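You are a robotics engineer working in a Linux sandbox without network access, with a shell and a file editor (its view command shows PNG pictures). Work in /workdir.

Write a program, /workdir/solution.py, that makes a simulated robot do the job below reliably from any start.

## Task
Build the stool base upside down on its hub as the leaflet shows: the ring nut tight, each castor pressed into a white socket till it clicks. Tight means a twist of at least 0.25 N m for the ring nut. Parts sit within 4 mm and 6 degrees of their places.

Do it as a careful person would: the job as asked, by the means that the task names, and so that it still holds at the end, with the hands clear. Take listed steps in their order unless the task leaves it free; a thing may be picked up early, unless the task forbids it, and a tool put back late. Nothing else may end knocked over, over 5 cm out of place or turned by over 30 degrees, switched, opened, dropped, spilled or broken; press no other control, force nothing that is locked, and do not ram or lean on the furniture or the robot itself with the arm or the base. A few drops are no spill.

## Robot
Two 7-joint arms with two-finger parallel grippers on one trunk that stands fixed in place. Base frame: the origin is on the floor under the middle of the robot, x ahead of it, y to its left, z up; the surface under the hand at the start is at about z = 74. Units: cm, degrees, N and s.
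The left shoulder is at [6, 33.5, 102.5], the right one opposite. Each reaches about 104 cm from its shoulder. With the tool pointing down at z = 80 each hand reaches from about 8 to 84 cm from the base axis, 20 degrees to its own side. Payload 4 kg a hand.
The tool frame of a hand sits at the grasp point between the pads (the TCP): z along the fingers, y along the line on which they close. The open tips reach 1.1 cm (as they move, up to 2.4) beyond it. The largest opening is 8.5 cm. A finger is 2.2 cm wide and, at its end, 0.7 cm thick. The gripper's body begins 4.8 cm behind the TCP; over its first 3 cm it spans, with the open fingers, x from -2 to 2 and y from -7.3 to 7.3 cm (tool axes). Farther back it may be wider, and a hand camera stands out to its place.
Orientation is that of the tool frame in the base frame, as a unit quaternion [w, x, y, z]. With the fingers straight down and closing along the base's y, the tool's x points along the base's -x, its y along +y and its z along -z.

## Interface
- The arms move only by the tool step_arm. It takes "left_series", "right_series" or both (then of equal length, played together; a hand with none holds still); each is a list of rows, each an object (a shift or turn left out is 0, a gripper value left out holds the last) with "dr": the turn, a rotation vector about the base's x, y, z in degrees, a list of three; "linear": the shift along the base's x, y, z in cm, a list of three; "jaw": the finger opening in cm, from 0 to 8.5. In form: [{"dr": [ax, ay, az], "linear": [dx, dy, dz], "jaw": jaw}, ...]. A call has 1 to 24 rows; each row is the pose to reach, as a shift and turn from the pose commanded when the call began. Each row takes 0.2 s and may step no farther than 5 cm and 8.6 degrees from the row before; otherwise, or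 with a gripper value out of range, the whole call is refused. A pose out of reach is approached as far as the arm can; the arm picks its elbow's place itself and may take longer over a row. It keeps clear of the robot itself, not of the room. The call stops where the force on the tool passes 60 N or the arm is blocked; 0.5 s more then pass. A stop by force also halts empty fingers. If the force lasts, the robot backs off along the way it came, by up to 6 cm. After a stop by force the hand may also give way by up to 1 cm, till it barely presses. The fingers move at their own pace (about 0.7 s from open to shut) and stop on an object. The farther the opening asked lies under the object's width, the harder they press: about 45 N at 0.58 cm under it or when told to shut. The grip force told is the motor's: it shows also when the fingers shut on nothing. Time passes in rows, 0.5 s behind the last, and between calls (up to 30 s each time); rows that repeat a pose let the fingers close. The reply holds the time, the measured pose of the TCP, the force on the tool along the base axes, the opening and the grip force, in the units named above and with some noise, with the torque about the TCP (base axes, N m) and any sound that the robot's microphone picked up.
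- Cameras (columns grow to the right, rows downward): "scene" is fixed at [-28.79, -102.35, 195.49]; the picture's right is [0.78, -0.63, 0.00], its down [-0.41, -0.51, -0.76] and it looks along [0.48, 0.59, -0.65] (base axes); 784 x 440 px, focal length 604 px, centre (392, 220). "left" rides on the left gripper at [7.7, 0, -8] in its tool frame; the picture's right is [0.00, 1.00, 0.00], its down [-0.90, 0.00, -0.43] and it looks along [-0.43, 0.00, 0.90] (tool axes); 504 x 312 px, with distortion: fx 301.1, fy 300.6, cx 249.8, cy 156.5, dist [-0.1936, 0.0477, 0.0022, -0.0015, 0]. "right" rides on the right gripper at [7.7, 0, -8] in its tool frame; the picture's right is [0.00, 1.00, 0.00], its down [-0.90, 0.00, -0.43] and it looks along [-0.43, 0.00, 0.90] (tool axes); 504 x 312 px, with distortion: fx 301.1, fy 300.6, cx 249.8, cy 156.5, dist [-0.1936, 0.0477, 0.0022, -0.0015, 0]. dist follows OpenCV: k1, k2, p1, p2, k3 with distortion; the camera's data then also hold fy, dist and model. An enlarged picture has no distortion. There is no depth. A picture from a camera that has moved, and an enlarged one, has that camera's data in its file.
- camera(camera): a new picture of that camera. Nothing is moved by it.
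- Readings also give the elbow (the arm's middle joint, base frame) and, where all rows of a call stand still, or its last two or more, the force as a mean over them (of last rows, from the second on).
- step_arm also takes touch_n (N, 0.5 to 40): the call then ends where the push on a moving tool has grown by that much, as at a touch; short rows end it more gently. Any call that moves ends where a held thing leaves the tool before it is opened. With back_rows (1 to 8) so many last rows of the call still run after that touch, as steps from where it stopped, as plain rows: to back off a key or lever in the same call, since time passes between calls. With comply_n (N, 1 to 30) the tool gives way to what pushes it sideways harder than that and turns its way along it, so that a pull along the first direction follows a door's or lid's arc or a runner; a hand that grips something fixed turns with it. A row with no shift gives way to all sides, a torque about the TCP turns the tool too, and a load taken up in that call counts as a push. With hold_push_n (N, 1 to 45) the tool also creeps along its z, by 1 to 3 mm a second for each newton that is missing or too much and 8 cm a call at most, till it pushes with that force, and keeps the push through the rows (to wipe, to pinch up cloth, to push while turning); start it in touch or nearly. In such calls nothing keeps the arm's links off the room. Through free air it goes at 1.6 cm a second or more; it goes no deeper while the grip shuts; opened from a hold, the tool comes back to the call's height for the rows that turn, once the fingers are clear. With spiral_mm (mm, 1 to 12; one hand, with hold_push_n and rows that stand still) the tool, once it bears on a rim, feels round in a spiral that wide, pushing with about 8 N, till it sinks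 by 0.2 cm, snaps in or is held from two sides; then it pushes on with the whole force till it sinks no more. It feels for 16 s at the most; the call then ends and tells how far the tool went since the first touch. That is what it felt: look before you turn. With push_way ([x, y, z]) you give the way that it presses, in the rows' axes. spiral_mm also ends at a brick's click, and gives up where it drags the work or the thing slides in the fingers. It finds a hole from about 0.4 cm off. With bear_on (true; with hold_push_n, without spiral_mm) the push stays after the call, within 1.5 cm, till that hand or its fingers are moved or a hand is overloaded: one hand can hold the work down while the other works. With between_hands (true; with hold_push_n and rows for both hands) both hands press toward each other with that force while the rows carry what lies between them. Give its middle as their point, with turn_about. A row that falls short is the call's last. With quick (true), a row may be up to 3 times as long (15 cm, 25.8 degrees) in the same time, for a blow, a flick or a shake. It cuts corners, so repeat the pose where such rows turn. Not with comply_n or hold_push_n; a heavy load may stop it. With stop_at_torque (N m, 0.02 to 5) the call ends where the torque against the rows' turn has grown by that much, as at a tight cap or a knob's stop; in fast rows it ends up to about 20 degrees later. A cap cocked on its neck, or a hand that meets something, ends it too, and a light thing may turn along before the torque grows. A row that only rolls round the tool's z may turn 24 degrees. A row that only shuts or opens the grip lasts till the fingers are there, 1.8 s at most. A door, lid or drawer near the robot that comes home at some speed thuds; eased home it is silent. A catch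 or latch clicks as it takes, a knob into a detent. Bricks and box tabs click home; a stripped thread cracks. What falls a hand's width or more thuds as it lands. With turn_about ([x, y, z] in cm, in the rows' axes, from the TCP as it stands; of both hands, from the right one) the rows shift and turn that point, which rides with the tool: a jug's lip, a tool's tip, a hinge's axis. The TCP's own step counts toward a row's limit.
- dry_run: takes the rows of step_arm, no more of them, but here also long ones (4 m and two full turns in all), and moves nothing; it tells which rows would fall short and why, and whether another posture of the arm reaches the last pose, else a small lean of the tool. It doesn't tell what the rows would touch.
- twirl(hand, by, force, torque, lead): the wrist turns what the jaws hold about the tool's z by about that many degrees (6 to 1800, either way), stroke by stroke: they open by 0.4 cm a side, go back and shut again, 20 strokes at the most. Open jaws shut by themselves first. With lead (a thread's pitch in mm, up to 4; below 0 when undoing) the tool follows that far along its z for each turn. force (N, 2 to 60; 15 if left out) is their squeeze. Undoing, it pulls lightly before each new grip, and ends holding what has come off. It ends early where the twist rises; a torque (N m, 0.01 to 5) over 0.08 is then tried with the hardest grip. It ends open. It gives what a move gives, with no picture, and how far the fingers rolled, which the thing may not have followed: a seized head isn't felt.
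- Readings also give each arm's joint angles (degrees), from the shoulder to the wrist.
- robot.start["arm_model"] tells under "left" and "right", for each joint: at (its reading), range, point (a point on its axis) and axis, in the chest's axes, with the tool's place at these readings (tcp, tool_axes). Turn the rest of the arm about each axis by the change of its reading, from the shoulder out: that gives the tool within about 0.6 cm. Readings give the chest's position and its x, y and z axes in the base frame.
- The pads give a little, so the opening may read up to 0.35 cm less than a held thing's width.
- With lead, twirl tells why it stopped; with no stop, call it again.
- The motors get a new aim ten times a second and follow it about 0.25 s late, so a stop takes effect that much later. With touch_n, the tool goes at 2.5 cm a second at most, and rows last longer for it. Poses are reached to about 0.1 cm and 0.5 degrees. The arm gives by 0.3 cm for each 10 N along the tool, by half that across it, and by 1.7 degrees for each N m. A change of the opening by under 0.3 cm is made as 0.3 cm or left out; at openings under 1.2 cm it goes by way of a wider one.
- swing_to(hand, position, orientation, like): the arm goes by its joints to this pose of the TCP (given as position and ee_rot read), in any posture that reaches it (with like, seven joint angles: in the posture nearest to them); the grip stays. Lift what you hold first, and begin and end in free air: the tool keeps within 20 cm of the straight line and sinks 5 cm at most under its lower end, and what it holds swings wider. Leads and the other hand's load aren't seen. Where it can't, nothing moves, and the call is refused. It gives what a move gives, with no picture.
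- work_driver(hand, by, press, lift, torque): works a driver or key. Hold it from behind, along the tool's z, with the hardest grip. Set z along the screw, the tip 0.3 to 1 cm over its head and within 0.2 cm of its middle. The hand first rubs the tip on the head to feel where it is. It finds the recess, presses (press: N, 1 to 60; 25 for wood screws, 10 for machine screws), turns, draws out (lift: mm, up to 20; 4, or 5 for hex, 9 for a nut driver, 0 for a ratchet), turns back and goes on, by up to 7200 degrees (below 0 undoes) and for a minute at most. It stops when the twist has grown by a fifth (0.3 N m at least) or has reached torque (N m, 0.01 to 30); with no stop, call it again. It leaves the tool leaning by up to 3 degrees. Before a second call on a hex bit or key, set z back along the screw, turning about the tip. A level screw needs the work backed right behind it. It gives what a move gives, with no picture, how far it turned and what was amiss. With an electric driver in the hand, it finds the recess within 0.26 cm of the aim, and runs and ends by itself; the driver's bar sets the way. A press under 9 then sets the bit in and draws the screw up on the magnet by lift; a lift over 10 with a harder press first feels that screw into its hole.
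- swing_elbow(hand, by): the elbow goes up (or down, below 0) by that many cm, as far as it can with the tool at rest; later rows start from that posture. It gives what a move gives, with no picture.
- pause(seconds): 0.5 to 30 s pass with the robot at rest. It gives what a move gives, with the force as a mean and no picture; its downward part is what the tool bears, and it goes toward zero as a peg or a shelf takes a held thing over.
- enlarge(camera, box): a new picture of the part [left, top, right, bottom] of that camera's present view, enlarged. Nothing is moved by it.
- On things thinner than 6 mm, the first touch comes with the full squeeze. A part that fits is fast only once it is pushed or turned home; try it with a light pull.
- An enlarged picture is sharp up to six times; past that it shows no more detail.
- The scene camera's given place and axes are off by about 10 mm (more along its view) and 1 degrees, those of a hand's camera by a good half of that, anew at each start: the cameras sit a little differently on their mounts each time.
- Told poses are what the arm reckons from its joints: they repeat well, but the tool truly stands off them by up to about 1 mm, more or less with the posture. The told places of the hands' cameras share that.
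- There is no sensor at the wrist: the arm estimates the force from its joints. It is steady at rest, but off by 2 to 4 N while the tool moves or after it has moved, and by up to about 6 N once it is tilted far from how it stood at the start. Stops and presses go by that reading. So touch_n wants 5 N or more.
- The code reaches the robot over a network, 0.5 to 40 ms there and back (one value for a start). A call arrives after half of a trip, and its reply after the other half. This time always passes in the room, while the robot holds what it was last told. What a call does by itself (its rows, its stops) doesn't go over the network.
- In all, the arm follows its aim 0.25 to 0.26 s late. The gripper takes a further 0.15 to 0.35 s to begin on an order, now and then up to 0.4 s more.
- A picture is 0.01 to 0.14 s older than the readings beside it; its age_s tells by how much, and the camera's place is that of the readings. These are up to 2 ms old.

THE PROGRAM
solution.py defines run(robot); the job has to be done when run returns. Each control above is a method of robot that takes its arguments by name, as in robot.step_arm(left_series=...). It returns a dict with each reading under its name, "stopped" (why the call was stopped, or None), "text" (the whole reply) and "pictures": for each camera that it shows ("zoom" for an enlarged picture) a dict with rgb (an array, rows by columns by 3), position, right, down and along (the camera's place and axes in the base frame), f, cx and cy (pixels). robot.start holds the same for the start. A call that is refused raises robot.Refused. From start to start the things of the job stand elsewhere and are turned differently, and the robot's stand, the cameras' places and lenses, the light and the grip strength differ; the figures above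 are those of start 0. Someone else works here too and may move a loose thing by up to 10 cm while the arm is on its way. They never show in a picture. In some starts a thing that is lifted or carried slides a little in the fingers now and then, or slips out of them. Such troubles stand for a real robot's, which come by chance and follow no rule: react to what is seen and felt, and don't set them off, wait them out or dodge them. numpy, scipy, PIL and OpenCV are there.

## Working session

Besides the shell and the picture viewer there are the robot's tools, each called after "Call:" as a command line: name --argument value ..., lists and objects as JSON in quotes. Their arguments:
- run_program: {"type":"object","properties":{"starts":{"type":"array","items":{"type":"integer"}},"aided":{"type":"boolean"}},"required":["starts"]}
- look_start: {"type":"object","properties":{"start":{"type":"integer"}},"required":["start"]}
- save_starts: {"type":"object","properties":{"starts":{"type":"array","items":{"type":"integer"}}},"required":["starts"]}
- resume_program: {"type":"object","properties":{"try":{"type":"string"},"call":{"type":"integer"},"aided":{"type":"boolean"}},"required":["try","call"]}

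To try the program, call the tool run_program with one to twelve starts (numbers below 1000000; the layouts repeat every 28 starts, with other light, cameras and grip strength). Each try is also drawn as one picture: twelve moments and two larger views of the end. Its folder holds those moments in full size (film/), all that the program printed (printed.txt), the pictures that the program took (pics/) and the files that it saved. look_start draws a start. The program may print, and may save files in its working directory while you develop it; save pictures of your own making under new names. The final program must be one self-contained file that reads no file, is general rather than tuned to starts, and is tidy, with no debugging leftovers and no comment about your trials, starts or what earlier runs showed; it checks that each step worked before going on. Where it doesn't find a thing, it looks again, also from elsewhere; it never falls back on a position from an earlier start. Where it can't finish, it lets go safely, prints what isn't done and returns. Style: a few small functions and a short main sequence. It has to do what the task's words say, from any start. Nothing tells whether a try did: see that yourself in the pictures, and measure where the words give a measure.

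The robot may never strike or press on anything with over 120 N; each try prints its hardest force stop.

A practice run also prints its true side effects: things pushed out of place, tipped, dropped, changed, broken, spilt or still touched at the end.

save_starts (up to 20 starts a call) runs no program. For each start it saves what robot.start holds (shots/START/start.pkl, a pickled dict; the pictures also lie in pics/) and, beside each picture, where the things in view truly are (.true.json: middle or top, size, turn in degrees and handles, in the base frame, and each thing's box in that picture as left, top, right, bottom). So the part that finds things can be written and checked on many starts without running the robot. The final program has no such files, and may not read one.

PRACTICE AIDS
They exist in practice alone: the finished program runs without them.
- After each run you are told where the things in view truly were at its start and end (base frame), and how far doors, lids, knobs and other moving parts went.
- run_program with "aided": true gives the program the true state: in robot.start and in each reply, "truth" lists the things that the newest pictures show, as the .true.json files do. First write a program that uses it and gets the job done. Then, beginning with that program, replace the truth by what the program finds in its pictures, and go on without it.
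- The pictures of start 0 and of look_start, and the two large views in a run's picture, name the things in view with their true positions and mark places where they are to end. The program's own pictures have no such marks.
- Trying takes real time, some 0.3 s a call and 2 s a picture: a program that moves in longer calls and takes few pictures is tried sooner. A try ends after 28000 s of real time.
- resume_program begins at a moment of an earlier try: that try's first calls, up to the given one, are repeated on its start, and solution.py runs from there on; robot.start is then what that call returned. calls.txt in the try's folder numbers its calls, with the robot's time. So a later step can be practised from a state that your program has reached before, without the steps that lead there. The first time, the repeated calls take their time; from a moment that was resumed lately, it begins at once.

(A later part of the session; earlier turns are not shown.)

```bash
cd /workdir; ls -la . src dev runs; cat src/10_geom.py
```

```text
.:
total 72
drwxr-xr-x 10 agent agent  4096 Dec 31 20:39 .
drwxr-xr-x 22 root  root   4096 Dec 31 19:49 ..
drwxr-xr-x  2 agent agent  4096 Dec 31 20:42 dev
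-rw-r--r--  1 agent agent   257 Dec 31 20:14 dumpraw.py
-rw-r--r--  1 agent agent   661 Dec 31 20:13 mont.py
drwxr-xr-x  2 agent agent  4096 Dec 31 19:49 pics
drwxr-xr-x 30 agent agent  4096 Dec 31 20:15 raw
drwxr-xr-x  8 agent agent  4096 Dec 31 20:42 runs
drwxr-xr-x 30 agent agent  4096 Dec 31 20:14 shots
-rw-r--r--  1 agent agent 18391 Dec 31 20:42 solution.py
drwxr-xr-x  2 agent agent  4096 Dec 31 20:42 src
drwxr-xr-x  3 agent agent  4096 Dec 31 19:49 start0
drwxr-xr-x  2 agent agent  4096 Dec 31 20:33 v

dev:
total 80
drwxr-xr-x  2 agent agent 4096 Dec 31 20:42 .
drwxr-xr-x 10 agent agent 4096 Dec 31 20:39 ..
-rw-r--r--  1 agent agent 4575 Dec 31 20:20 base0.py
-rw-r--r--  1 agent agent  707 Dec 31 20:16 e1.py
-rw-r--r--  1 agent agent 1153 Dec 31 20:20 e2.py
-rw-r--r--  1 agent agent 2151 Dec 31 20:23 e3.py
-rw-r--r--  1 agent agent  933 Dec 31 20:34 e4.py
-rw-r--r--  1 agent agent 1976 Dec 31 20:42 e5.py
-rw-r--r--  1 agent agent 1500 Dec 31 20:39 fit_fix.py
-rw-r--r--  1 agent agent 1134 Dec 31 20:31 fit_hub.py
-rw-r--r--  1 agent agent 2000 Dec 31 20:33 fit_leg.py
-rw-r--r--  1 agent agent  863 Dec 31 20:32 fit_parts.py
-rw-r--r--  1 agent agent 2440 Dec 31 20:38 fit_small.py
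-rw-r--r--  1 agent agent 4436 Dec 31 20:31 fitdev.py
-rw-r--r--  1 agent agent 1820 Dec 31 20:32 fitdev2.py
-rw-r--r--  1 agent agent  457 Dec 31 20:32 mounts1.pkl
-rw-r--r--  1 agent agent 1318 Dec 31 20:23 ortho.py
-rw-r--r--  1 agent agent  825 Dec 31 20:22 show.py

runs:
total 32
drwxr-xr-x  8 agent agent 4096 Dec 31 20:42 .
drwxr-xr-x 10 agent agent 4096 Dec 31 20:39 ..
drwxr-xr-x  4 agent agent 4096 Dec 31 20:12 002_start0
drwxr-xr-x  4 agent agent 4096 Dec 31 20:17 004_start1
drwxr-xr-x  4 agent agent 4096 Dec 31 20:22 005_start1
drwxr-xr-x  4 agent agent 4096 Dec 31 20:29 006_start1
drwxr-xr-x  4 agent agent 4096 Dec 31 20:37 007_start1
drwxr-xr-x  4 agent agent 4096 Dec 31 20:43 008_start15

src:
total 32
drwxr-xr-x  2 agent agent 4096 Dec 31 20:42 .
drwxr-xr-x 10 agent agent 4096 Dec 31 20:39 ..
-rw-r--r--  1 agent agent 8475 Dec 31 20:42 10_geom.py
-rw-r--r--  1 agent agent 5529 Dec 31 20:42 20_parts.py
-rw-r--r--  1 agent agent 2411 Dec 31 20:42 30_arm.py
from functools import cached_property, lru_cache

import cv2
import numpy as np
from scipy import ndimage
from scipy.optimize import least_squares
from scipy.spatial import ConvexHull
from scipy.spatial.transform import Rotation

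# ---------------------------------------------------------------- poses

X, Y, Z = np.eye(3)
norm, inv = np.linalg.norm, np.linalg.inv
random = np.random.default_rng(0)


def unit(v):
    return v / np.maximum(norm(v, axis=-1, keepdims=True), 1e-9)


def pose(shift=(0, 0, 0), turn=(0, 0, 0)):
    """A 4x4 pose (or a stack of them) from a shift and a rotation vector in degrees."""
    shift, turn = np.broadcast_arrays(np.array(shift, float), np.array(turn, float))
    T = np.zeros(shift.shape[:-1] + (4, 4))
    T[..., :3, :3] = Rotation.from_rotvec(np.radians(turn).reshape(-1, 3)).as_matrix().reshape(shift.shape + (3,))
    T[..., :3, 3], T[..., 3, 3] = shift, 1
    return T


def spin(axis, degrees):
    return pose(turn=np.multiply.outer(degrees, axis))


def put(T, points):
    """Points of the frame T in its parent frame."""
    points = np.asarray(points, float)
    return points @ np.swapaxes(T[..., :3, :3], -1, -2) + (T[..., None, :3, 3] if points.ndim > 1 else T[..., :3, 3])


def turn_between(A, B):
    """The rotation vector, in degrees about the base axes, that turns pose A as pose B is turned."""
    return np.degrees(Rotation.from_matrix(B[:3, :3] @ A[:3, :3].T).as_rotvec())


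def angle(u, v):
    return np.degrees(np.arccos(np.clip(np.sum(unit(u) * unit(v), -1), -1, 1)))


def turned_about(T, point, turn):
    return pose(point) @ pose(turn=turn) @ pose(-np.asarray(point)) @ T


# ---------------------------------------------------------------- solids

def flat_distance(*outlines, pad=3.0, cell=0.02):
    """The signed distance to a flat region, as a function of its two coordinates."""
    corners = np.vstack(outlines)
    low = corners.min(0) - pad
    size = ((corners.max(0) + pad - low) / cell).astype(int)
    inside = np.zeros(size[::-1], np.uint8)
    for outline in outlines:
        cv2.fillPoly(inside, [np.round((outline - low) / cell * 16).astype(np.int32)], 1, shift=4)
    table = (cv2.distanceTransform(1 - inside, cv2.DIST_L2, 5) - cv2.distanceTransform(inside, cv2.DIST_L2, 5)) * cell

    def distance(u, v):
        i, j = (u - low[0]) / cell + 0.5, (v - low[1]) / cell + 0.5
        ci, cj = np.clip(i, 0, size[0] - 1), np.clip(j, 0, size[1] - 1)
        return table[cj.astype(int), ci.astype(int)] + np.maximum(abs(i - ci), abs(j - cj)) * cell
    return distance


def edge_rows(a, b, n1, n2, spacing=0.2):
    """Samples of the edges a-b: place, direction, the normals of both faces, and length."""
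    a, b, n1, n2 = (v.reshape(-1, 3) for v in np.broadcast_arrays(a, b, n1, n2))
    length = norm(b - a, axis=1)
    count = np.ceil(length / spacing - 0.017).astype(int)
    i = np.repeat(np.arange(len(a)), count)
    part = (np.arange(len(i)) - np.repeat(np.cumsum(count) - count, count) + 0.5) / count[i]
    return np.c_[a[i] + (b - a)[i] * part[:, None], unit(b - a)[i], n1[i], n2[i], length[i] / count[i]]


def lathe(profile, sides=48):
    """A closed (radius, height) profile, anticlockwise, turned about z."""
    profile = np.array(profile, float)
    flat = flat_distance(profile, profile * [-1, 1])
    a = np.arange(sides) * 2 * np.pi / sides
    step = unit(np.roll(profile, -1, 0) - profile)

    def ring(r, z, a):
        return np.stack(np.broadcast_arrays(r[:, None] * np.cos(a), r[:, None] * np.sin(a), z[:, None]), -1)
    V, N = ring(*profile.T, a), ring(step[:, 1], -step[:, 0], a + np.pi / sides)
    wall = (abs(step[:, 1]) > 0.05) & (profile[:, 0] + np.roll(profile[:, 0], -1) > 0)
    edges = np.vstack([edge_rows(V, np.roll(V, -1, 1), N, np.roll(N, 1, 0)),
                       edge_rows(V[wall], np.roll(V, -1, 0)[wall], N[wall], np.roll(N, 1, 1)[wall])])
    return lambda p: flat(np.hypot(p[..., 0], p[..., 1]), p[..., 2]), edges


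def prism(outline, low, high, bore=0.0):
    """An anticlockwise outline drawn out along z, with a round bore if one is given."""
    outline = np.array(outline, float)
    flat = flat_distance(outline)
    A, B = (np.c_[outline, np.full(len(outline), z)] for z in (low, high))
    N = unit(np.cross(np.roll(A, -1, 0) - A, Z))
    edges = np.vstack([edge_rows(A, np.roll(A, -1, 0), N, -Z), edge_rows(B, np.roll(B, -1, 0), N, Z),
                       edge_rows(A, B, N, np.roll(N, 1, 0))])

    def distance(p):
        d = np.maximum(flat(p[..., 0], p[..., 1]), np.maximum(low - p[..., 2], p[..., 2] - high))
        return np.maximum(d, bore - np.hypot(p[..., 0], p[..., 1])) if bore else d
    return distance, edges


def hull(corners):
    corners = np.array(corners, float)
    h = ConvexHull(corners)
    face, k = np.nonzero(h.neighbors > np.arange(len(h.neighbors))[:, None])
    n1, n2 = h.equations[face, :3], h.equations[h.neighbors[face, k], :3]
    bent = angle(n1, n2) > 2
    a, b = corners[h.simplices[face, (k + 1) % 3]], corners[h.simplices[face, (k + 2) % 3]]
    planes = np.unique(h.equations.round(4), axis=0)
    return lambda p: (p @ planes[:, :3].T + planes[:, 3]).max(-1), edge_rows(a[bent], b[bent], n1[bent], n2[bent])


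def box(xs, ys, zs):
    return hull([(x, y, z) for x in xs for y in ys for z in zs])


def placed(solid, T):
    distance, e = solid
    back, R = inv(T), T[:3, :3].T
    return lambda p: distance(put(back, p)), np.c_[put(T, e[:, :3]), e[:, 3:6] @ R, e[:, 6:9] @ R, e[:, 9:12] @ R, e[:, 12]]


COLOURS = ("any", "black", "grey", "white", "red", "brass")


class Shape:
    """A union of solids, each with its colour, with samples of its edges and faces."""

    def __init__(self, *solids, colours=("any",), grain=0.35):
        self.solids, self.grain = [distance for distance, _ in solids], grain
        self.colours = np.resize([COLOURS.index(c) for c in colours], len(solids))
        edges = np.vstack([edges for _, edges in solids])
        at, n1, n2 = edges[:, :3], edges[:, 6:9], edges[:, 9:12]
        bare = [self.distance(at + 0.08 * a - 0.05 * unit(b - a * np.sum(a * b, 1)[:, None])) > 0.01
                for a, b in ((n1, n2), (n2, n1))]
        self.edges = edges[bare[0] & bare[1]]
        self.sharp = angle(self.edges[:, 6:9], self.edges[:, 9:12]) > 25
        self.low, self.high = edges[:, :3].min(0), edges[:, :3].max(0)
        self.middle = (self.low + self.high) / 2
        self.radius = norm(edges[:, :3] - self.middle, axis=1).max()

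    def distance(self, points):
        return np.min([distance(points) for distance in self.solids], axis=0)

    @cached_property
    def skin(self):
        """Points all over the surface, their normals and their colours."""
        count = int(np.clip(np.prod(self.high - self.low + 1) / self.grain ** 3 * 3, 6000, 60000))
        p = random.uniform(self.low - 0.5, self.high + 0.5, (count, 3))
        for _ in range(3):
            normal = unit(np.stack([self.distance(p + d) - self.distance(p - d) for d in 0.06 * np.eye(3)], 1))
            p = p - normal * self.distance(p)[:, None]
        i = np.flatnonzero(abs(self.distance(p)) < 0.03)
        i = i[np.unique(np.round(p[i] / self.grain), axis=0, return_index=True)[1]]
        return p[i], normal[i], self.colours[np.argmin([distance(p[i]) for distance in self.solids], axis=0)]

    def hides(self, points, eye):
        """Which of the points this shape hides from the eye (all in its own frame)."""
        way = unit(eye - points)
        with np.errstate(divide="ignore", invalid="ignore"):
            t = np.stack([(self.low - points) / way, (self.high - points) / way])
        near, far = np.maximum(t.min(0).max(1), 0.15), t.max(0).min(1)
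        hidden = near < far
        steps = near[hidden, None] + (far - near)[hidden, None] * np.linspace(0, 1, 24) ** 1.3
        hidden[hidden] = self.distance(points[hidden, None] + way[hidden, None] * steps[..., None]).min(1) < -0.06
        return hidden

    def outline(self, eye, spacing):
        """Indices of evenly spaced samples of the edges and contours that the eye sees."""
        e = self.edges
        sight = unit(eye - e[:, :3])
        a, b = np.sum(sight * e[:, 6:9], 1), np.sum(sight * e[:, 9:12], 1)
        i = np.flatnonzero((a * b < 0) | (self.sharp & (a > 0) & (b > 0)))
        run = np.cumsum(e[i, 12] * norm(np.cross(e[i, 3:6], sight[i]), axis=1)) // spacing
        i = i[np.diff(run, prepend=-1) > 0]
        return i[~self.hides(e[i, :3], eye)]
```

```bash
cd /workdir; cat src/20_parts.py src/30_arm.py
```

```text
# ---------------------------------------------------------------- the kit, its jig and the gripper

BOARD, TABLE = -4.1, -5.0       # heights in the hub's frame, which sits in the middle of its slotted face
TENON, BOSS = 3.04, np.array([16.0, 0, 2.43])   # radius of a seated leg's tip; the mouth of its bore, in its frame
WHEEL = np.array([1.29, 0, 2.7])                # a castor's axle, from the underside of its stem's collar


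def disc(radius, low, high, bore=0.0):
    return lathe([(bore, low), (radius, low), (radius, high), (bore, high)])


def hub_shape():
    arc = np.radians(np.linspace(6.7, 65.3, 11))
    slot = [(4.06, -0.61), (4.06, -1.07), (3.02, -1.07), (3.02, 1.07), (4.06, 1.07), (4.06, 0.61)]
    fifth = np.pad(np.vstack([slot, 5.2 * np.c_[np.cos(arc), np.sin(arc)]]), ((0, 0), (0, 1)))
    distance, edges = prism(put(spin(Z, 72 * np.arange(5)), fifth).reshape(-1, 3)[:, :2], BOARD, 0)
    return Shape((distance, edges[edges[:, 2] > -3.2]),
                 lathe([(1.86, -0.2), (2.29, -0.2), (2.29, 2.86), (2.05, 3.1), (1.86, 3.1)]))


def leg_shape():
    def section(x, half, top, low):
        rim = ((half, top), (half, (top + 2 * low) / 3), (0.68 * half, low + 0.1), (0, low))
        return [(x, side * y, z) for side in (-1, 1) for y, z in rim]
    head = [(x, side * y, z) for side in (-1, 1) for x, y, z in
            ((0, 1.03, 0), (1, 1.03, 0), (0, 1.03, -3.1), (1, 1.03, -3.1), (0.1, 0.9, -3.36), (0.9, 0.9, -3.36))]
    knee = section(4.85, 1.5, 0.255, -3.22)
    boss = lathe([(0, -3.18), (1.3, -3.18), (1.545, -2.88), (1.545, 0), (0.93, 0), (0.83, -0.1), (0.83, -2.2), (0, -2.2)])
    return Shape(hull(head), box((0.9, 2.35), (-0.58, 0.58), (-3.36, 0)), hull(section(2.25, 1.5, 0, -3.36) + knee),
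                 hull(knee + section(15.1, 1.08, 2.24, -0.54)), placed(boss, pose(BOSS)), colours=("black",), grain=0.45)


def nut_shape():
    a = np.radians(np.arange(0, 360, 5))
    r = 3.0 + 0.12 * np.cos(6 * a) - 0.03 * np.cos(12 * a)
    return Shape(prism(np.c_[r * np.cos(a), r * np.sin(a)], -0.9, 0.9, 2.34), disc(2.6, -0.9, 0.9, 2.34), colours=("red",))


def castor_shape():
    axle = pose(WHEEL, (90, 0, 0))
    tyre = lathe([(1.55, 0.71), (2.0, 0.71), (2.0, 1.93), (1.83, 2.1), (1.55, 2.1)])
    stem = lathe([(0, -1.9), (0.37, -1.9), (0.52, -1.6), (0.52, 0), (0.9, 0), (0.9, 0.32), (0, 0.32)])
    return Shape(placed(tyre, axle), placed(tyre, axle @ spin(X, 180)), placed(disc(1.56, -2.13, 2.13), axle),
                 placed(disc(1.8, -0.8, 0.8), axle), disc(0.71, 0.3, 2.9), stem,
                 colours=("grey", "grey", "black", "black", "black", "any"))


SHAPES = {
    "hub": hub_shape(), "leg": leg_shape(), "nut": nut_shape(), "castor": castor_shape(),
    "plate": Shape(lathe([(2.33, 0), (5, 0), (5, 0.25), (2.83, 0.25), (2.83, 1.12), (2.33, 1.12)], 64), colours=("brass",)),
    "socket": Shape(lathe([(0.54, -1.99), (0.69, -1.99), (0.8, -1.82), (0.8, 0), (1.15, 0), (1.15, 0.41), (0.54, 0.41)]),
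                    colours=("white",), grain=0.25),
}


def jig():
    """The fixed things on and round the board, as (shape, pose in the hub's frame)."""
    cradle = Shape(box((-1.6, 1.6), (-2.6, 2.6), (0, 3.3)), box((-1.6, 1.6), (1.9, 2.6), (0, 4)),
                   box((-1.6, 1.6), (-2.6, -1.9), (0, 4)))
    block, peg = Shape(box((-1.8, 1.8), (-1.5, 1.5), (0, 2.7))), Shape(disc(0.45, 0, 1.1))
    rails = [Shape(box((-18.5, end), (y - 1.5, y + 1.5), (0, 2.2))) for end, y in ((-1.5, -42.4), (-8.5, -35.1))]
    on_board = [(cradle, spin(Z, 72 * k) @ pose((19, 0, 0))) for k in range(5)] + [(rail, pose()) for rail in rails]
    on_board += [(block, pose((6.1 * k - 17.25, 40, 0))) for k in range(5)]
    on_board += [(peg, pose((6, 4.35 * k - 42.5, 0))) for k in range(5)]
    return [(shape, pose(BOARD * Z) @ T) for shape, T in on_board]


def tip_reach(gap):
    """How far the finger tips stand beyond the TCP at this opening."""
    return np.sqrt(5.7 ** 2 - (gap / 2 - 0.5) ** 2) - 3.25


def finger_corners(gap):
    """The corners of the convex pieces of both fingers, in the tool's frame."""
    y, tip = gap / 2, tip_reach(gap)
    elbow_y, elbow_z = 6.3 + 0.12 * gap, -6.6 - 0.25 * gap
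    pad = [(x * w, y + d, tip + z) for x in (-1, 1) for d in (0, 0.65) for w, z in ((0.8, 0), (1.1, -0.3), (1.1, -3.75))]
    back = [(x, y + d, tip + z) for x in (-0.75, 0.75) for d, z in ((0.6, -0.65), (1.15, -0.65), (1.3, -1.1), (1.3, -4), (0.6, -4))]
    knuckle = [(x, y + d, tip + z) for x in (-1.5, 1.5) for d, z in ((0.1, -3.9), (1.5, -3.9), (3.1, -4.7), (3.1, -5.6), (0.1, -5.6))]
    links = [(x, *yz) for x in (-1.95, 1.95) for yz in
             ((y + 0.1, tip - 5.6), (y + 3.1, tip - 5.3), (elbow_y, elbow_z), (elbow_y - 1, elbow_z - 0.8), (0.5, -8))]
    return [np.array(piece) * (1, side, 1) for side in (-1, 1) for piece in (pad, back, knuckle, links)]


@lru_cache(None)
def hand_points(gap):
    """Points all over the gripper, its camera and the wrist, in the tool's frame."""
    fingers = Shape(*map(hull, finger_corners(gap)), grain=0.55).skin[0]
    return np.vstack([fingers[(fingers[:, 2] > -3.5) | (np.arange(len(fingers)) % 3 == 0)], WRIST.skin[0]])


WRIST = Shape(box((-1.5, 1.5), (-4.2, 4.2), (-10.5, -4.8)), disc(3.8, -20, -10.4), disc(4.8, -35.5, -20),
              box((-5.5, -3.1), (-1.7, 1.7), (-12, -8.4)), box((3.7, 7.8), (-4.6, 4.6), (-16.5, -14)),
              hull([(x, y, z) for y in (-1.7, 1.7) for x, z in ((6.4, -9.6), (8.9, -8.5), (9.9, -10.7), (7.7, -11.8), (3.7, -12.4))]),
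              grain=1.5)


# ---------------------------------------------------------------- arm kinematics

UPPER, FORE, HAND = 42.08, 31.44, 30.95
JOINT_RANGE = np.array([175, 126, 175, 145, 175, 117, 175])
DOWN = np.diag([-1.0, 1, -1, 1])        # fingers down, camera on the robot's side
LENS = np.array([[0, -0.9024, -0.431, 7.7], [1, 0, 0, 0], [0, -0.431, 0.9024, -8], [0, 0, 0, 1]])
LENS_TILT = 25.5


def tool_pose(at, heading=0.0, lean=0.0):
    """The fingers at a place, leaning from the vertical toward a heading; the camera is on the other side."""
    return pose(at) @ spin(Z, heading) @ spin(Y, -np.asarray(lean)) @ DOWN


def postures(side, T, swivels=(0, -20, 20, -45, 45)):
    """For tool poses (n, 4, 4): joint angles (n, k, 7) and how far each posture is from a limit, in degrees."""
    tx, tz = T[:, None, :3, 0], T[:, None, :3, 2]
    to_wrist = T[:, None, :3, 3] - HAND * tz - (6, 33 * side, 102.5)
    far, way = norm(to_wrist, axis=-1, keepdims=True), unit(to_wrist)
    along = (UPPER ** 2 - FORE ** 2 + far ** 2) / (2 * far)
    up, swivel = unit(Z - way[..., 2:] * way), np.radians(swivels)[:, None]
    out = np.cos(swivel) * up + np.sin(swivel) * np.cross(way, up)
    elbow = along * way + np.sqrt(np.maximum(UPPER ** 2 - along ** 2, 0.1)) * out
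    links = [np.broadcast_to(Z, elbow.shape), unit(elbow), unit(to_wrist - elbow), np.broadcast_to(tz, elbow.shape)]
    hinges = [Y] + [unit(np.cross(a, b)) for a, b in zip(links, links[1:])] + [np.cross(tx, tz)]
    q = []
    for i, link in enumerate(links):
        roll = np.arctan2(np.sum(np.cross(hinges[i], hinges[i + 1]) * link, -1), np.sum(hinges[i] * hinges[i + 1], -1))
        q += [np.degrees(roll) * side * (-1 if i == 0 else 1)] + [angle(link, after) for after in links[i + 1:i + 2]]
    q = np.stack(q, -1)
    q = (np.concatenate([q, q * (1, 1, 1, 1, 1, -1, 1) + (0, 0, 0, 0, 180, 0, 180)], 1) + 180) % 360 - 180
    slack = np.minimum((JOINT_RANGE - abs(q)).min(-1), 5 * (UPPER + FORE - far[..., 0]))
    return q, np.minimum(slack, 90 - q[..., 1])


def forward(model, q):
    """The tool's poses, in the chest's frame, at joint angles (n, 7)."""
    T = np.eye(4)
    for at, point, axis, angles in zip(model["at"], model["point"], model["axis"], q.T):
        T = T @ pose(point) @ spin(np.array(axis), angles - at) @ pose(-np.array(point))
    return T @ np.r_[np.c_[np.transpose(model["tool_axes"]), model["tcp"]], [[0, 0, 0, 1]]]
```

```bash
cd /workdir; cat dev/base0.py dev/e5.py dev/fitdev.py dev/fitdev2.py dev/show.py
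```

```text
import numpy as np, pickle, time, cv2
from scipy.spatial.transform import Rotation as Rot

def rotv(v): return Rot.from_rotvec(np.radians(v)).as_matrix()
def logr(R): return np.degrees(Rot.from_matrix(R).as_rotvec())
def unit(v): v=np.asarray(v,float); return v/np.linalg.norm(v)
DOWN=np.diag([-1.,1,-1])
def tool(yaw=0,tilt=0):
    """tilt>0: fingers lean away (toward +x at yaw 0)"""
    return rotv([0,0,yaw])@rotv([0,-tilt,0])@DOWN
CAM_P=np.array([7.7,0,-8.]); CAM_R=np.array([[0,1,0],[-.9024,0,-.431],[-.431,0,.9024]]).T
LOG=[]
class Hand:
    def __init__(s,robot,name):
        s.robot,s.name=robot,name; s.take(robot.start)
    def take(s,r):
        s.r=r
        if s.name+'_position' in r:
            s.p=np.array(r[s.name+'_position'],float); q=r[s.name+'_ee_rot']
            s.R=Rot.from_quat([*q[1:],q[0]]).as_matrix(); s.q=r.get(s.name+'_joint angles'); s.gap=r[s.name+'_finger_gap']; s.F=np.array(r[s.name+'_force'])
        return r
    def rows(s,rows,**k): return s.take(s.robot.step_arm(**{s.name+'_series':rows},**k))
    def go(s,p=None,R=None,jaw=None,step=4.,**k):
        p=s.p if p is None else np.array(p,float); R=s.R if R is None else R
        while True:
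            d=p-s.p; w=logr(R@s.R.T)
            n=max(1,int(np.ceil(max(np.linalg.norm(d)/step,np.linalg.norm(w)/8))))
            rows=[dict(linear=list(d*(i+1)/n),dr=list(w*(i+1)/n),**({} if jaw is None else dict(jaw=jaw))) for i in range(min(n,24))]
            r=s.rows(rows,**k)
            if n<=24 or r['stopped']: break
        e=np.linalg.norm(p-s.p),np.linalg.norm(logr(R@s.R.T))
        if r['stopped'] or e[0]>.3 or e[1]>1: print('go',s.name,p.round(1),'err',np.round(e,2),r['stopped'],s.q)
        return r
    def jaw(s,j): return s.rows([dict(jaw=j)])
    def aim(s,pt,dist,yaw,elev):
        """camera looks at pt from dist; elev = angle of the view from vertical, toward yaw"""
        R=tool(yaw,elev-25.53); c=np.array(pt)-dist*(R@CAM_R[:,2]); return s.go(c-R@CAM_P,R)
    def shot(s,tag,pt=None,zoom=None):
        if zoom is None:
            r=s.robot.camera(camera=s.name); pic=r['pictures'][s.name]
        else:
            c=(s.R@CAM_R).T@(np.array(pt)-s.p-s.R@CAM_P); x,y=c[:2]/c[2]; r2=x*x+y*y; k=1-.19*r2+.047*r2*r2
            u,v=250+301*x*k,156+301*y*k; w,h=252/zoom,156/zoom
            u=np.clip(u,w,504-w); v=np.clip(v,h,312-h)
            r=s.robot.enlarge(camera=s.name,box=[float(u-w),float(v-h),float(u+w),float(v+h)]); pic=r['pictures']['zoom']
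        LOG.append(dict(tag=tag,hand=s.name,p=s.p,R=s.R,q=s.q,gap=s.gap,pic=pic,truth=r.get('truth')))
        return pic
def dump(): pickle.dump(LOG,open('log.pkl','wb'))

L1,L2,L3=42.08,31.44,30.95
LIM=np.array([175,126,175,145,175,117,175.])
def rz(a):
    c,s,o=np.cos(a),np.sin(a),np.zeros_like(a); return np.stack([c,-s,o,s,c,o,o,o,o+1],-1).reshape(a.shape+(3,3))
def ry(a):
    c,s,o=np.cos(a),np.sin(a),np.zeros_like(a); return np.stack([c,o,s,o,o+1,o,-s,o,c],-1).reshape(a.shape+(3,3))
def ik(name,p,R):
    side=1 if name=='left' else -1
    S=np.array([6,33*side,102.5]); d=p-L3*R[:,2]-S; D=np.linalg.norm(d); u=d/D
    a=(L1**2-L2**2+D*D)/(2*D); h=np.sqrt(max(L1**2-a*a,1)); v0=unit([0,0,1]-u[2]*u); v1=np.cross(u,v0)
    psi=np.radians(np.arange(-70,71,10.))
    E=a*u+h*(np.cos(psi)[:,None]*v0+np.sin(psi)[:,None]*v1)
    q1=np.arctan2(E[:,1],E[:,0]); q2=np.arctan2(np.hypot(E[:,0],E[:,1]),E[:,2]); A=rz(q1)@ry(q2)
    f=np.einsum('nji,nj->ni',A,d-E); q3=np.arctan2(f[:,1],f[:,0]); q4=np.arctan2(np.hypot(f[:,0],f[:,1]),f[:,2])
    M=(A@rz(q3)@ry(q4)).transpose(0,2,1)@R@np.diag([-1,-1,1.])
    q5=np.arctan2(M[:,1,2],M[:,0,2]); q6=np.arccos(np.clip(M[:,2,2],-1,1)); q7=np.arctan2(M[:,2,1],-M[:,2,0])
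    q=np.degrees(np.stack([-q1,q2,q3,q4,q5,q6,q7],-1)); q[:,::2]*=side
    q=np.vstack([q,q*[1,1,1,1,1,-1,1]+[0,0,0,0,180,0,180]]); q=(q+180)%360-180
    m=(LIM-abs(q)).min(1); sc=np.minimum(m,20)-np.tile(abs(np.degrees(psi)),2)*.15
    i=sc.argmax(); return q[i],min(m[i],(L1+L2-D)*5)
def swing(s,p,R):
    q,m=ik(s.name,np.array(p,float),R); x=Rot.from_matrix(R).as_quat()
    try: r=s.take(s.robot.swing_to(hand=s.name,position=list(map(float,p)),orientation=[x[3],*x[:3]],like=list(q)))
    except s.robot.Refused as e: print('refused',p,m,e); return False
    print('swing',np.round(p,1),'m %.0f'%m,q.round(),s.q,'err %.2f %.2f'%(np.linalg.norm(s.p-p),np.linalg.norm(logr(R@s.R.T))),r['stopped'],r['time_s']); return True
Hand.swing=swing
def view(pt,dist,yaw,elev,roll=0):
    R=tool(yaw,elev-25.53); ax=R@CAM_R[:,2]; R=rotv(ax*roll)@R; c=np.array(pt)-dist*ax; return c-R@CAM_P,R
import pickle,time
LOG=[]
def rd(r,n):
    T=np.eye(4);q=r[n+'_ee_rot'];T[:3,:3]=Rotation.from_quat([*q[1:],q[0]]).as_matrix();T[:3,3]=r[n+'_position'];return T
def run(robot):
    t0=time.time()
    def swing(n,T):
        q,s=postures(1 if n=='left' else -1,T[None]);i=(np.minimum(s[0],15)-np.tile([0,2,2,5,5],2)).argmax();x=Rotation.from_matrix(T[:3,:3]).as_quat()
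        if s[0,i]<2: print('unreachable',n,T[:3,3],s.max())
        r=robot.swing_to(hand=n,position=list(T[:3,3]),orientation=[x[3],*x[:3]],like=list(q[0,i]))
        if abs(q[0,i]-r[n+'_joint angles']).max()>15: print(n,q[0,i].round(),r[n+'_joint angles'])
        return r
    def viewpose(pt,d,head,el): 
        T=tool_pose((0,0,0),head,el-LENS_TILT);C=T@LENS;return pose(np.array(pt)-d*C[:3,2]-C[:3,3])@T
    def shot(n,r,tag,boxes):
        pics=[]
        for b in boxes:
            e=robot.enlarge(camera=n,box=b);p=dict(e['pictures']['zoom']);p['rgb']=cv2.imencode('.png',p['rgb'])[1];pics.append(p)
        LOG.append(dict(tag=tag,hand=n,T=rd(r,n),gap=r[n+'_finger_gap'],pics=pics))
    TILES=[[0,0,262,162],[242,0,504,162],[0,150,262,312],[242,150,504,312]]
    tr=robot.start['truth'];ys=[t['centre'][1] for t in tr if t['name']=='stool leg' and t['tilt']==0 and t['yaw']==90];y0=np.median(ys)-32.8
    hub=np.array([67.5,y0,79.])
    for n,s in(('left',1),('right',-1)):
        r=swing(n,tool_pose((42,s*24,112),-s*25,10));shot(n,r,'find',TILES)
    for n,o,s in(('right','left',-1),('left','right',1)):
        swing(o,tool_pose((36,-s*50,112),0,10))
        for head,el,d in((-s*25,42,27),(-s*100,22,30),(-s*200,8,27)):
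            r=swing(n,viewpose(hub,d,head,el));shot(n,r,'hub',[[126,78,378,234]]);shot(n,r,'hubw',[[0,0,504,312]])
        c=hub+[-2,s*30,-3]
        for dy,head,el,d in((0,180,0,40),(s*8,s*75,32,44),(0,-s*40,32,44)):
            r=swing(n,viewpose(c+[0,dy,0],d,head,el));shot(n,r,'survey',TILES)
    pickle.dump((LOG,tr),open('log.pkl','wb'))
    print(time.time()-t0)
import sys,pickle
exec(open('/workdir/src/10_geom.py').read())
from show import grid
np.set_printoptions(precision=3,suppress=True,linewidth=170)
def toolpose(l):
    T=np.eye(4);T[:3,:3]=l['R'];T[:3,3]=l['p'];return T
def skew(v): return np.array([[0,-v[2],v[1]],[v[2],0,-v[0]],[-v[1],v[0],0]])
class V:
    def __init__(s,l,parent=np.eye(4)):
        p=l['pic'];s.rgb=p['rgb'];s.hand=l['hand'];s.told=np.eye(4);s.told[:3]=np.array([p['right'],p['down'],p['along'],p['position']]).T
        s.f=p['f'];s.c=np.array([p['cx'],p['cy']])+C0;s.parent=parent
        if 'dist' in p:
            K=np.array([[p['f'],0,s.c[0]],[0,p['fy'],s.c[1]],[0,0,1]]);K2=K.copy();K2[1,1]=p['f']
            s.rgb=cv2.undistort(s.rgb,K,np.array(p['dist']),None,K2)
        s.img=cv2.GaussianBlur(np.sqrt(s.rgb.astype(np.float32)*255),(0,0),1.0)
C0=-0.5
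def measure(v,uv,n,K):
    s=np.arange(-K-2,K+3);P=(uv[:,None]+n[:,None]*s[:,None]).astype(np.float32);t=n[:,None,::-1]*[1,-1]
    prof=sum(cv2.remap(v.img,*(P+t*k).astype(np.float32).transpose(2,0,1),cv2.INTER_LINEAR,borderMode=cv2.BORDER_REPLICATE) for k in(-1.5,0,1.5))/3
    g=norm(prof[:,2:]-prof[:,:-2],axis=2)/2;a,b,c=g[:,:-2],g[:,1:-1],g[:,2:]
    off=s[2:-2]+np.clip((a-c)/np.minimum(2*(a-2*b+c),-1e-6),-.5,.5)
    sc=np.where((b>=a)&(b>=c)&(b>2),b/(b+6)*np.exp(-(off/(K*.7))**2),0);j=sc.argmax(1);i=np.arange(len(j))
    return off[i,j],np.where(sc[i,j]>0,b[i,j]/(b[i,j]+6),0)
def bundle(make,par,free,poses,obs,mounts,Ks=(20,14,10,7,5,4,3,3,3),freemount=True,out=None,psig=.3,skip=None,quiet=False):
    """obs: list of (view, pose index)"""
    par=dict(par);par0=dict(par);names=list(mounts);nP=len(poses);N=len(free)+6*nP+6*len(names)
    for it,K in enumerate(Ks):
        S=make(**par);D=[]
        for k in free:
            for h in(1e-4,-1e-4,3e-5):
                S2=make(**{**par,k:par[k]+h})
                if S2.edges.shape==S.edges.shape and abs(S2.edges[:,:3]-S.edges[:,:3]).max()<.01: D.append((S2.edges[:,:3]-S.edges[:,:3])/h);break
            else:
                from scipy.spatial import cKDTree
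                S2=make(**{**par,k:par[k]+1e-4});d,j=cKDTree(S2.edges[:,:3]).query(S.edges[:,:3]);D.append(np.where(d[:,None]<.002,S2.edges[j,:3]-S.edges[:,:3],0)/1e-4)
        H=np.zeros((N,N));g=np.zeros(N);ims=[];stats=[]
        for v,pi in obs:
            C=v.told@mounts[v.hand];M=inv(C)@v.parent@poses[pi];eye=inv(M)[:3,3]
            i=S.outline(eye,4*norm(eye-S.middle)/v.f);e=S.edges[i]
            if skip is not None:
                k=~skip(v,put(v.parent@poses[pi],e[:,:3]),C[:3,3]);i=i[k];e=e[k]
            c=put(M,e[:,:3]);uv=c[:,:2]/c[:,2:]*v.f+v.c
            k=(uv>3).all(1)&(uv<np.array(v.rgb.shape[1::-1])-4).all(1);i,e,c,uv=i[k],e[k],c[k],uv[k]
            if len(i)<3: continue
            t=e[:,3:6]@M[:3,:3].T;n=unit(np.cross(t,c)[:,:2])
            off,w=measure(v,uv,n,K);w=w/(1+(off/(K*.2))**2)**2
            Jc=np.c_[n,-np.sum(n*c[:,:2],1)/c[:,2]]*v.f/c[:,2:];Jo=Jc@M[:3,:3]
            J=np.zeros((len(i),N))
            for a,d in enumerate(D): J[:,a]=np.sum(Jo*d[i],1)
            o=len(free)+6*pi;J[:,o:o+6]=np.c_[Jo,np.radians(np.cross(e[:,:3]-S.middle,Jo))]
            if freemount: o=len(free)+6*nP+6*names.index(v.hand);J[:,o:o+6]=-np.c_[Jc,np.radians(np.cross(c,Jc))]
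            H+=J.T@(J*w[:,None]);g+=J.T@(w*off);stats.append(np.median(abs(off)))
            if out and it==len(Ks)-1:
                im=cv2.resize(np.clip(v.img,0,255).astype(np.uint8),None,fx=2,fy=2,interpolation=cv2.INTER_CUBIC)
                for q,o_,w_ in zip(uv,off,w): cv2.circle(im,tuple(np.round((q*2+.5)*16).astype(int)),14,(0,255,0) if abs(o_)<1 and w_>0 else (255,0,0),-1,cv2.LINE_AA,4)
                ims.append(im)
        for a,k in enumerate(free): H[a,a]+=1/psig**2+(3000 if it<3 else 0);g[a]+=(par0[k]-par[k])/psig**2
        d=np.linalg.solve(H+np.eye(N)*1.0,g)
        for a,k in enumerate(free): par[k]+=d[a]
        for a in range(nP): x=d[len(free)+6*a:][:6];poses[a]=poses[a]@pose(S.middle)@pose(x[:3],x[3:])@pose(-S.middle)
        for a,h in enumerate(names): x=d[len(free)+6*nP+6*a:][:6];mounts[h]=mounts[h]@pose(x[:3],x[3:])
    if not quiet:
        print('res',np.round(stats,2));print({k:round(float(par[k]),3) for k in free})
        for P in poses: print('pose',P[:3,3],turn_between(np.eye(4),P))
        if freemount:
            for h in names: print(h,mounts[h][:3,3],turn_between(np.eye(4),mounts[h]))
    return par,ims
from fitdev import *
from scipy.optimize import least_squares
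def response(v,tol):
    gx,gy=[cv2.Sobel(v.img,-1,*k,ksize=3)/8 for k in((1,0),(0,1))]
    a,b,c=(gx*gx).sum(2),(gy*gy).sum(2),(gx*gy).sum(2);th=np.arctan2(2*c,a-b)/2;g=np.sqrt(a+b);s=g*g/(g*g+25)
    r=np.array([cv2.GaussianBlur(cv2.dilate(s*np.cos(th-k*np.pi/8)**8,np.ones((3,3))),(0,0),tol) for k in range(8)])
    return r-r.mean(0)
def shift(S,v,T,mount,span=2.,tol=2):
    C=v.told@mount;M=inv(C)@v.parent@T;eye=inv(M)[:3,3];e=S.edges[S.outline(eye,5*norm(eye-S.middle)/v.f)]
    c=put(M,e[:,:3]);n=unit(np.cross(e[:,3:6]@M[:3,:3].T,c)[:,:2]);k=np.round(np.arctan2(n[:,1],n[:,0])*8/np.pi).astype(int)%8
    r=response(v,tol);g=np.arange(-span,span,.06);m=put(M,S.middle)
    d=np.array([np.array([x,y,0])+unit(m)*z for x in g for y in g for z in(-.8,0,.8)])
    q=c[None]+d[:,None];uv=np.round(q[...,:2]/q[...,2:]*v.f+v.c).astype(int)
    sc=r[k,uv[...,1].clip(0,r.shape[1]-1),uv[...,0].clip(0,r.shape[2]-1)].mean(1)
    return inv(v.parent)@C@pose(d[sc.argmax()])@M
def handeye(vs,poses,mounts,scale=True):
    names=list(mounts);obs=[inv(v.told@mounts[v.hand])@P for v,P in zip(vs,poses)]
    def res(x):
        Hh=poses[0]@pose(x[:3],x[3:6]);r=[]
        for v,O in zip(vs,obs):
            m=x[7+6*names.index(v.hand):][:6];O=O.copy();O[:3,3]*=1+x[6]*scale
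            P=v.told@pose(m[:3],m[3:])@O;r+=[(P[:3,3]-Hh[:3,3])/.05,turn_between(Hh,P)/.2]
        return np.concatenate(r+[x[7:]/.5,x[6:7]])
    s=least_squares(res,np.zeros(7+6*len(names)));x=s.x
    print('scale',1+x[6],'hub',(poses[0]@pose(x[:3],x[3:6]))[:3,3],turn_between(np.eye(4),poses[0]@pose(x[:3],x[3:6])));print(x[7:].reshape(-1,6))
    print(s.fun[:6*len(vs)].reshape(-1,6)*[.05,.05,.05,.2,.2,.2])
    return {h:pose(x[7+6*i:][:3],x[10+6*i:][:3]) for i,h in enumerate(names)}
import pickle,sys,numpy as np
from PIL import Image,ImageDraw
def grid(ims,cols,out,labels=None,scale=1):
    ims=[Image.fromarray(i) for i in ims]
    if scale!=1: ims=[i.resize((int(i.width*scale),int(i.height*scale)),Image.LANCZOS) for i in ims]
    w=max(i.width for i in ims);h=max(i.height for i in ims)
    M=Image.new('RGB',(w*cols,h*((len(ims)+cols-1)//cols)));d=ImageDraw.Draw(M)
    for k,i in enumerate(ims):
        M.paste(i,(k%cols*w,k//cols*h))
        if labels: d.text((k%cols*w+3,k//cols*h+3),str(labels[k]),fill=(255,0,255))
    M.save(out)
if __name__=='__main__':
    L=pickle.load(open(sys.argv[1]+'/log.pkl','rb'))
    sel=[(i,l) for i,l in enumerate(L) if l['tag'] in sys.argv[3:] or str(i) in sys.argv[3:]]
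    grid([l['pic']['rgb'] for i,l in sel],3,sys.argv[2],[f"{i} {l['tag']}" for i,l in sel])
```

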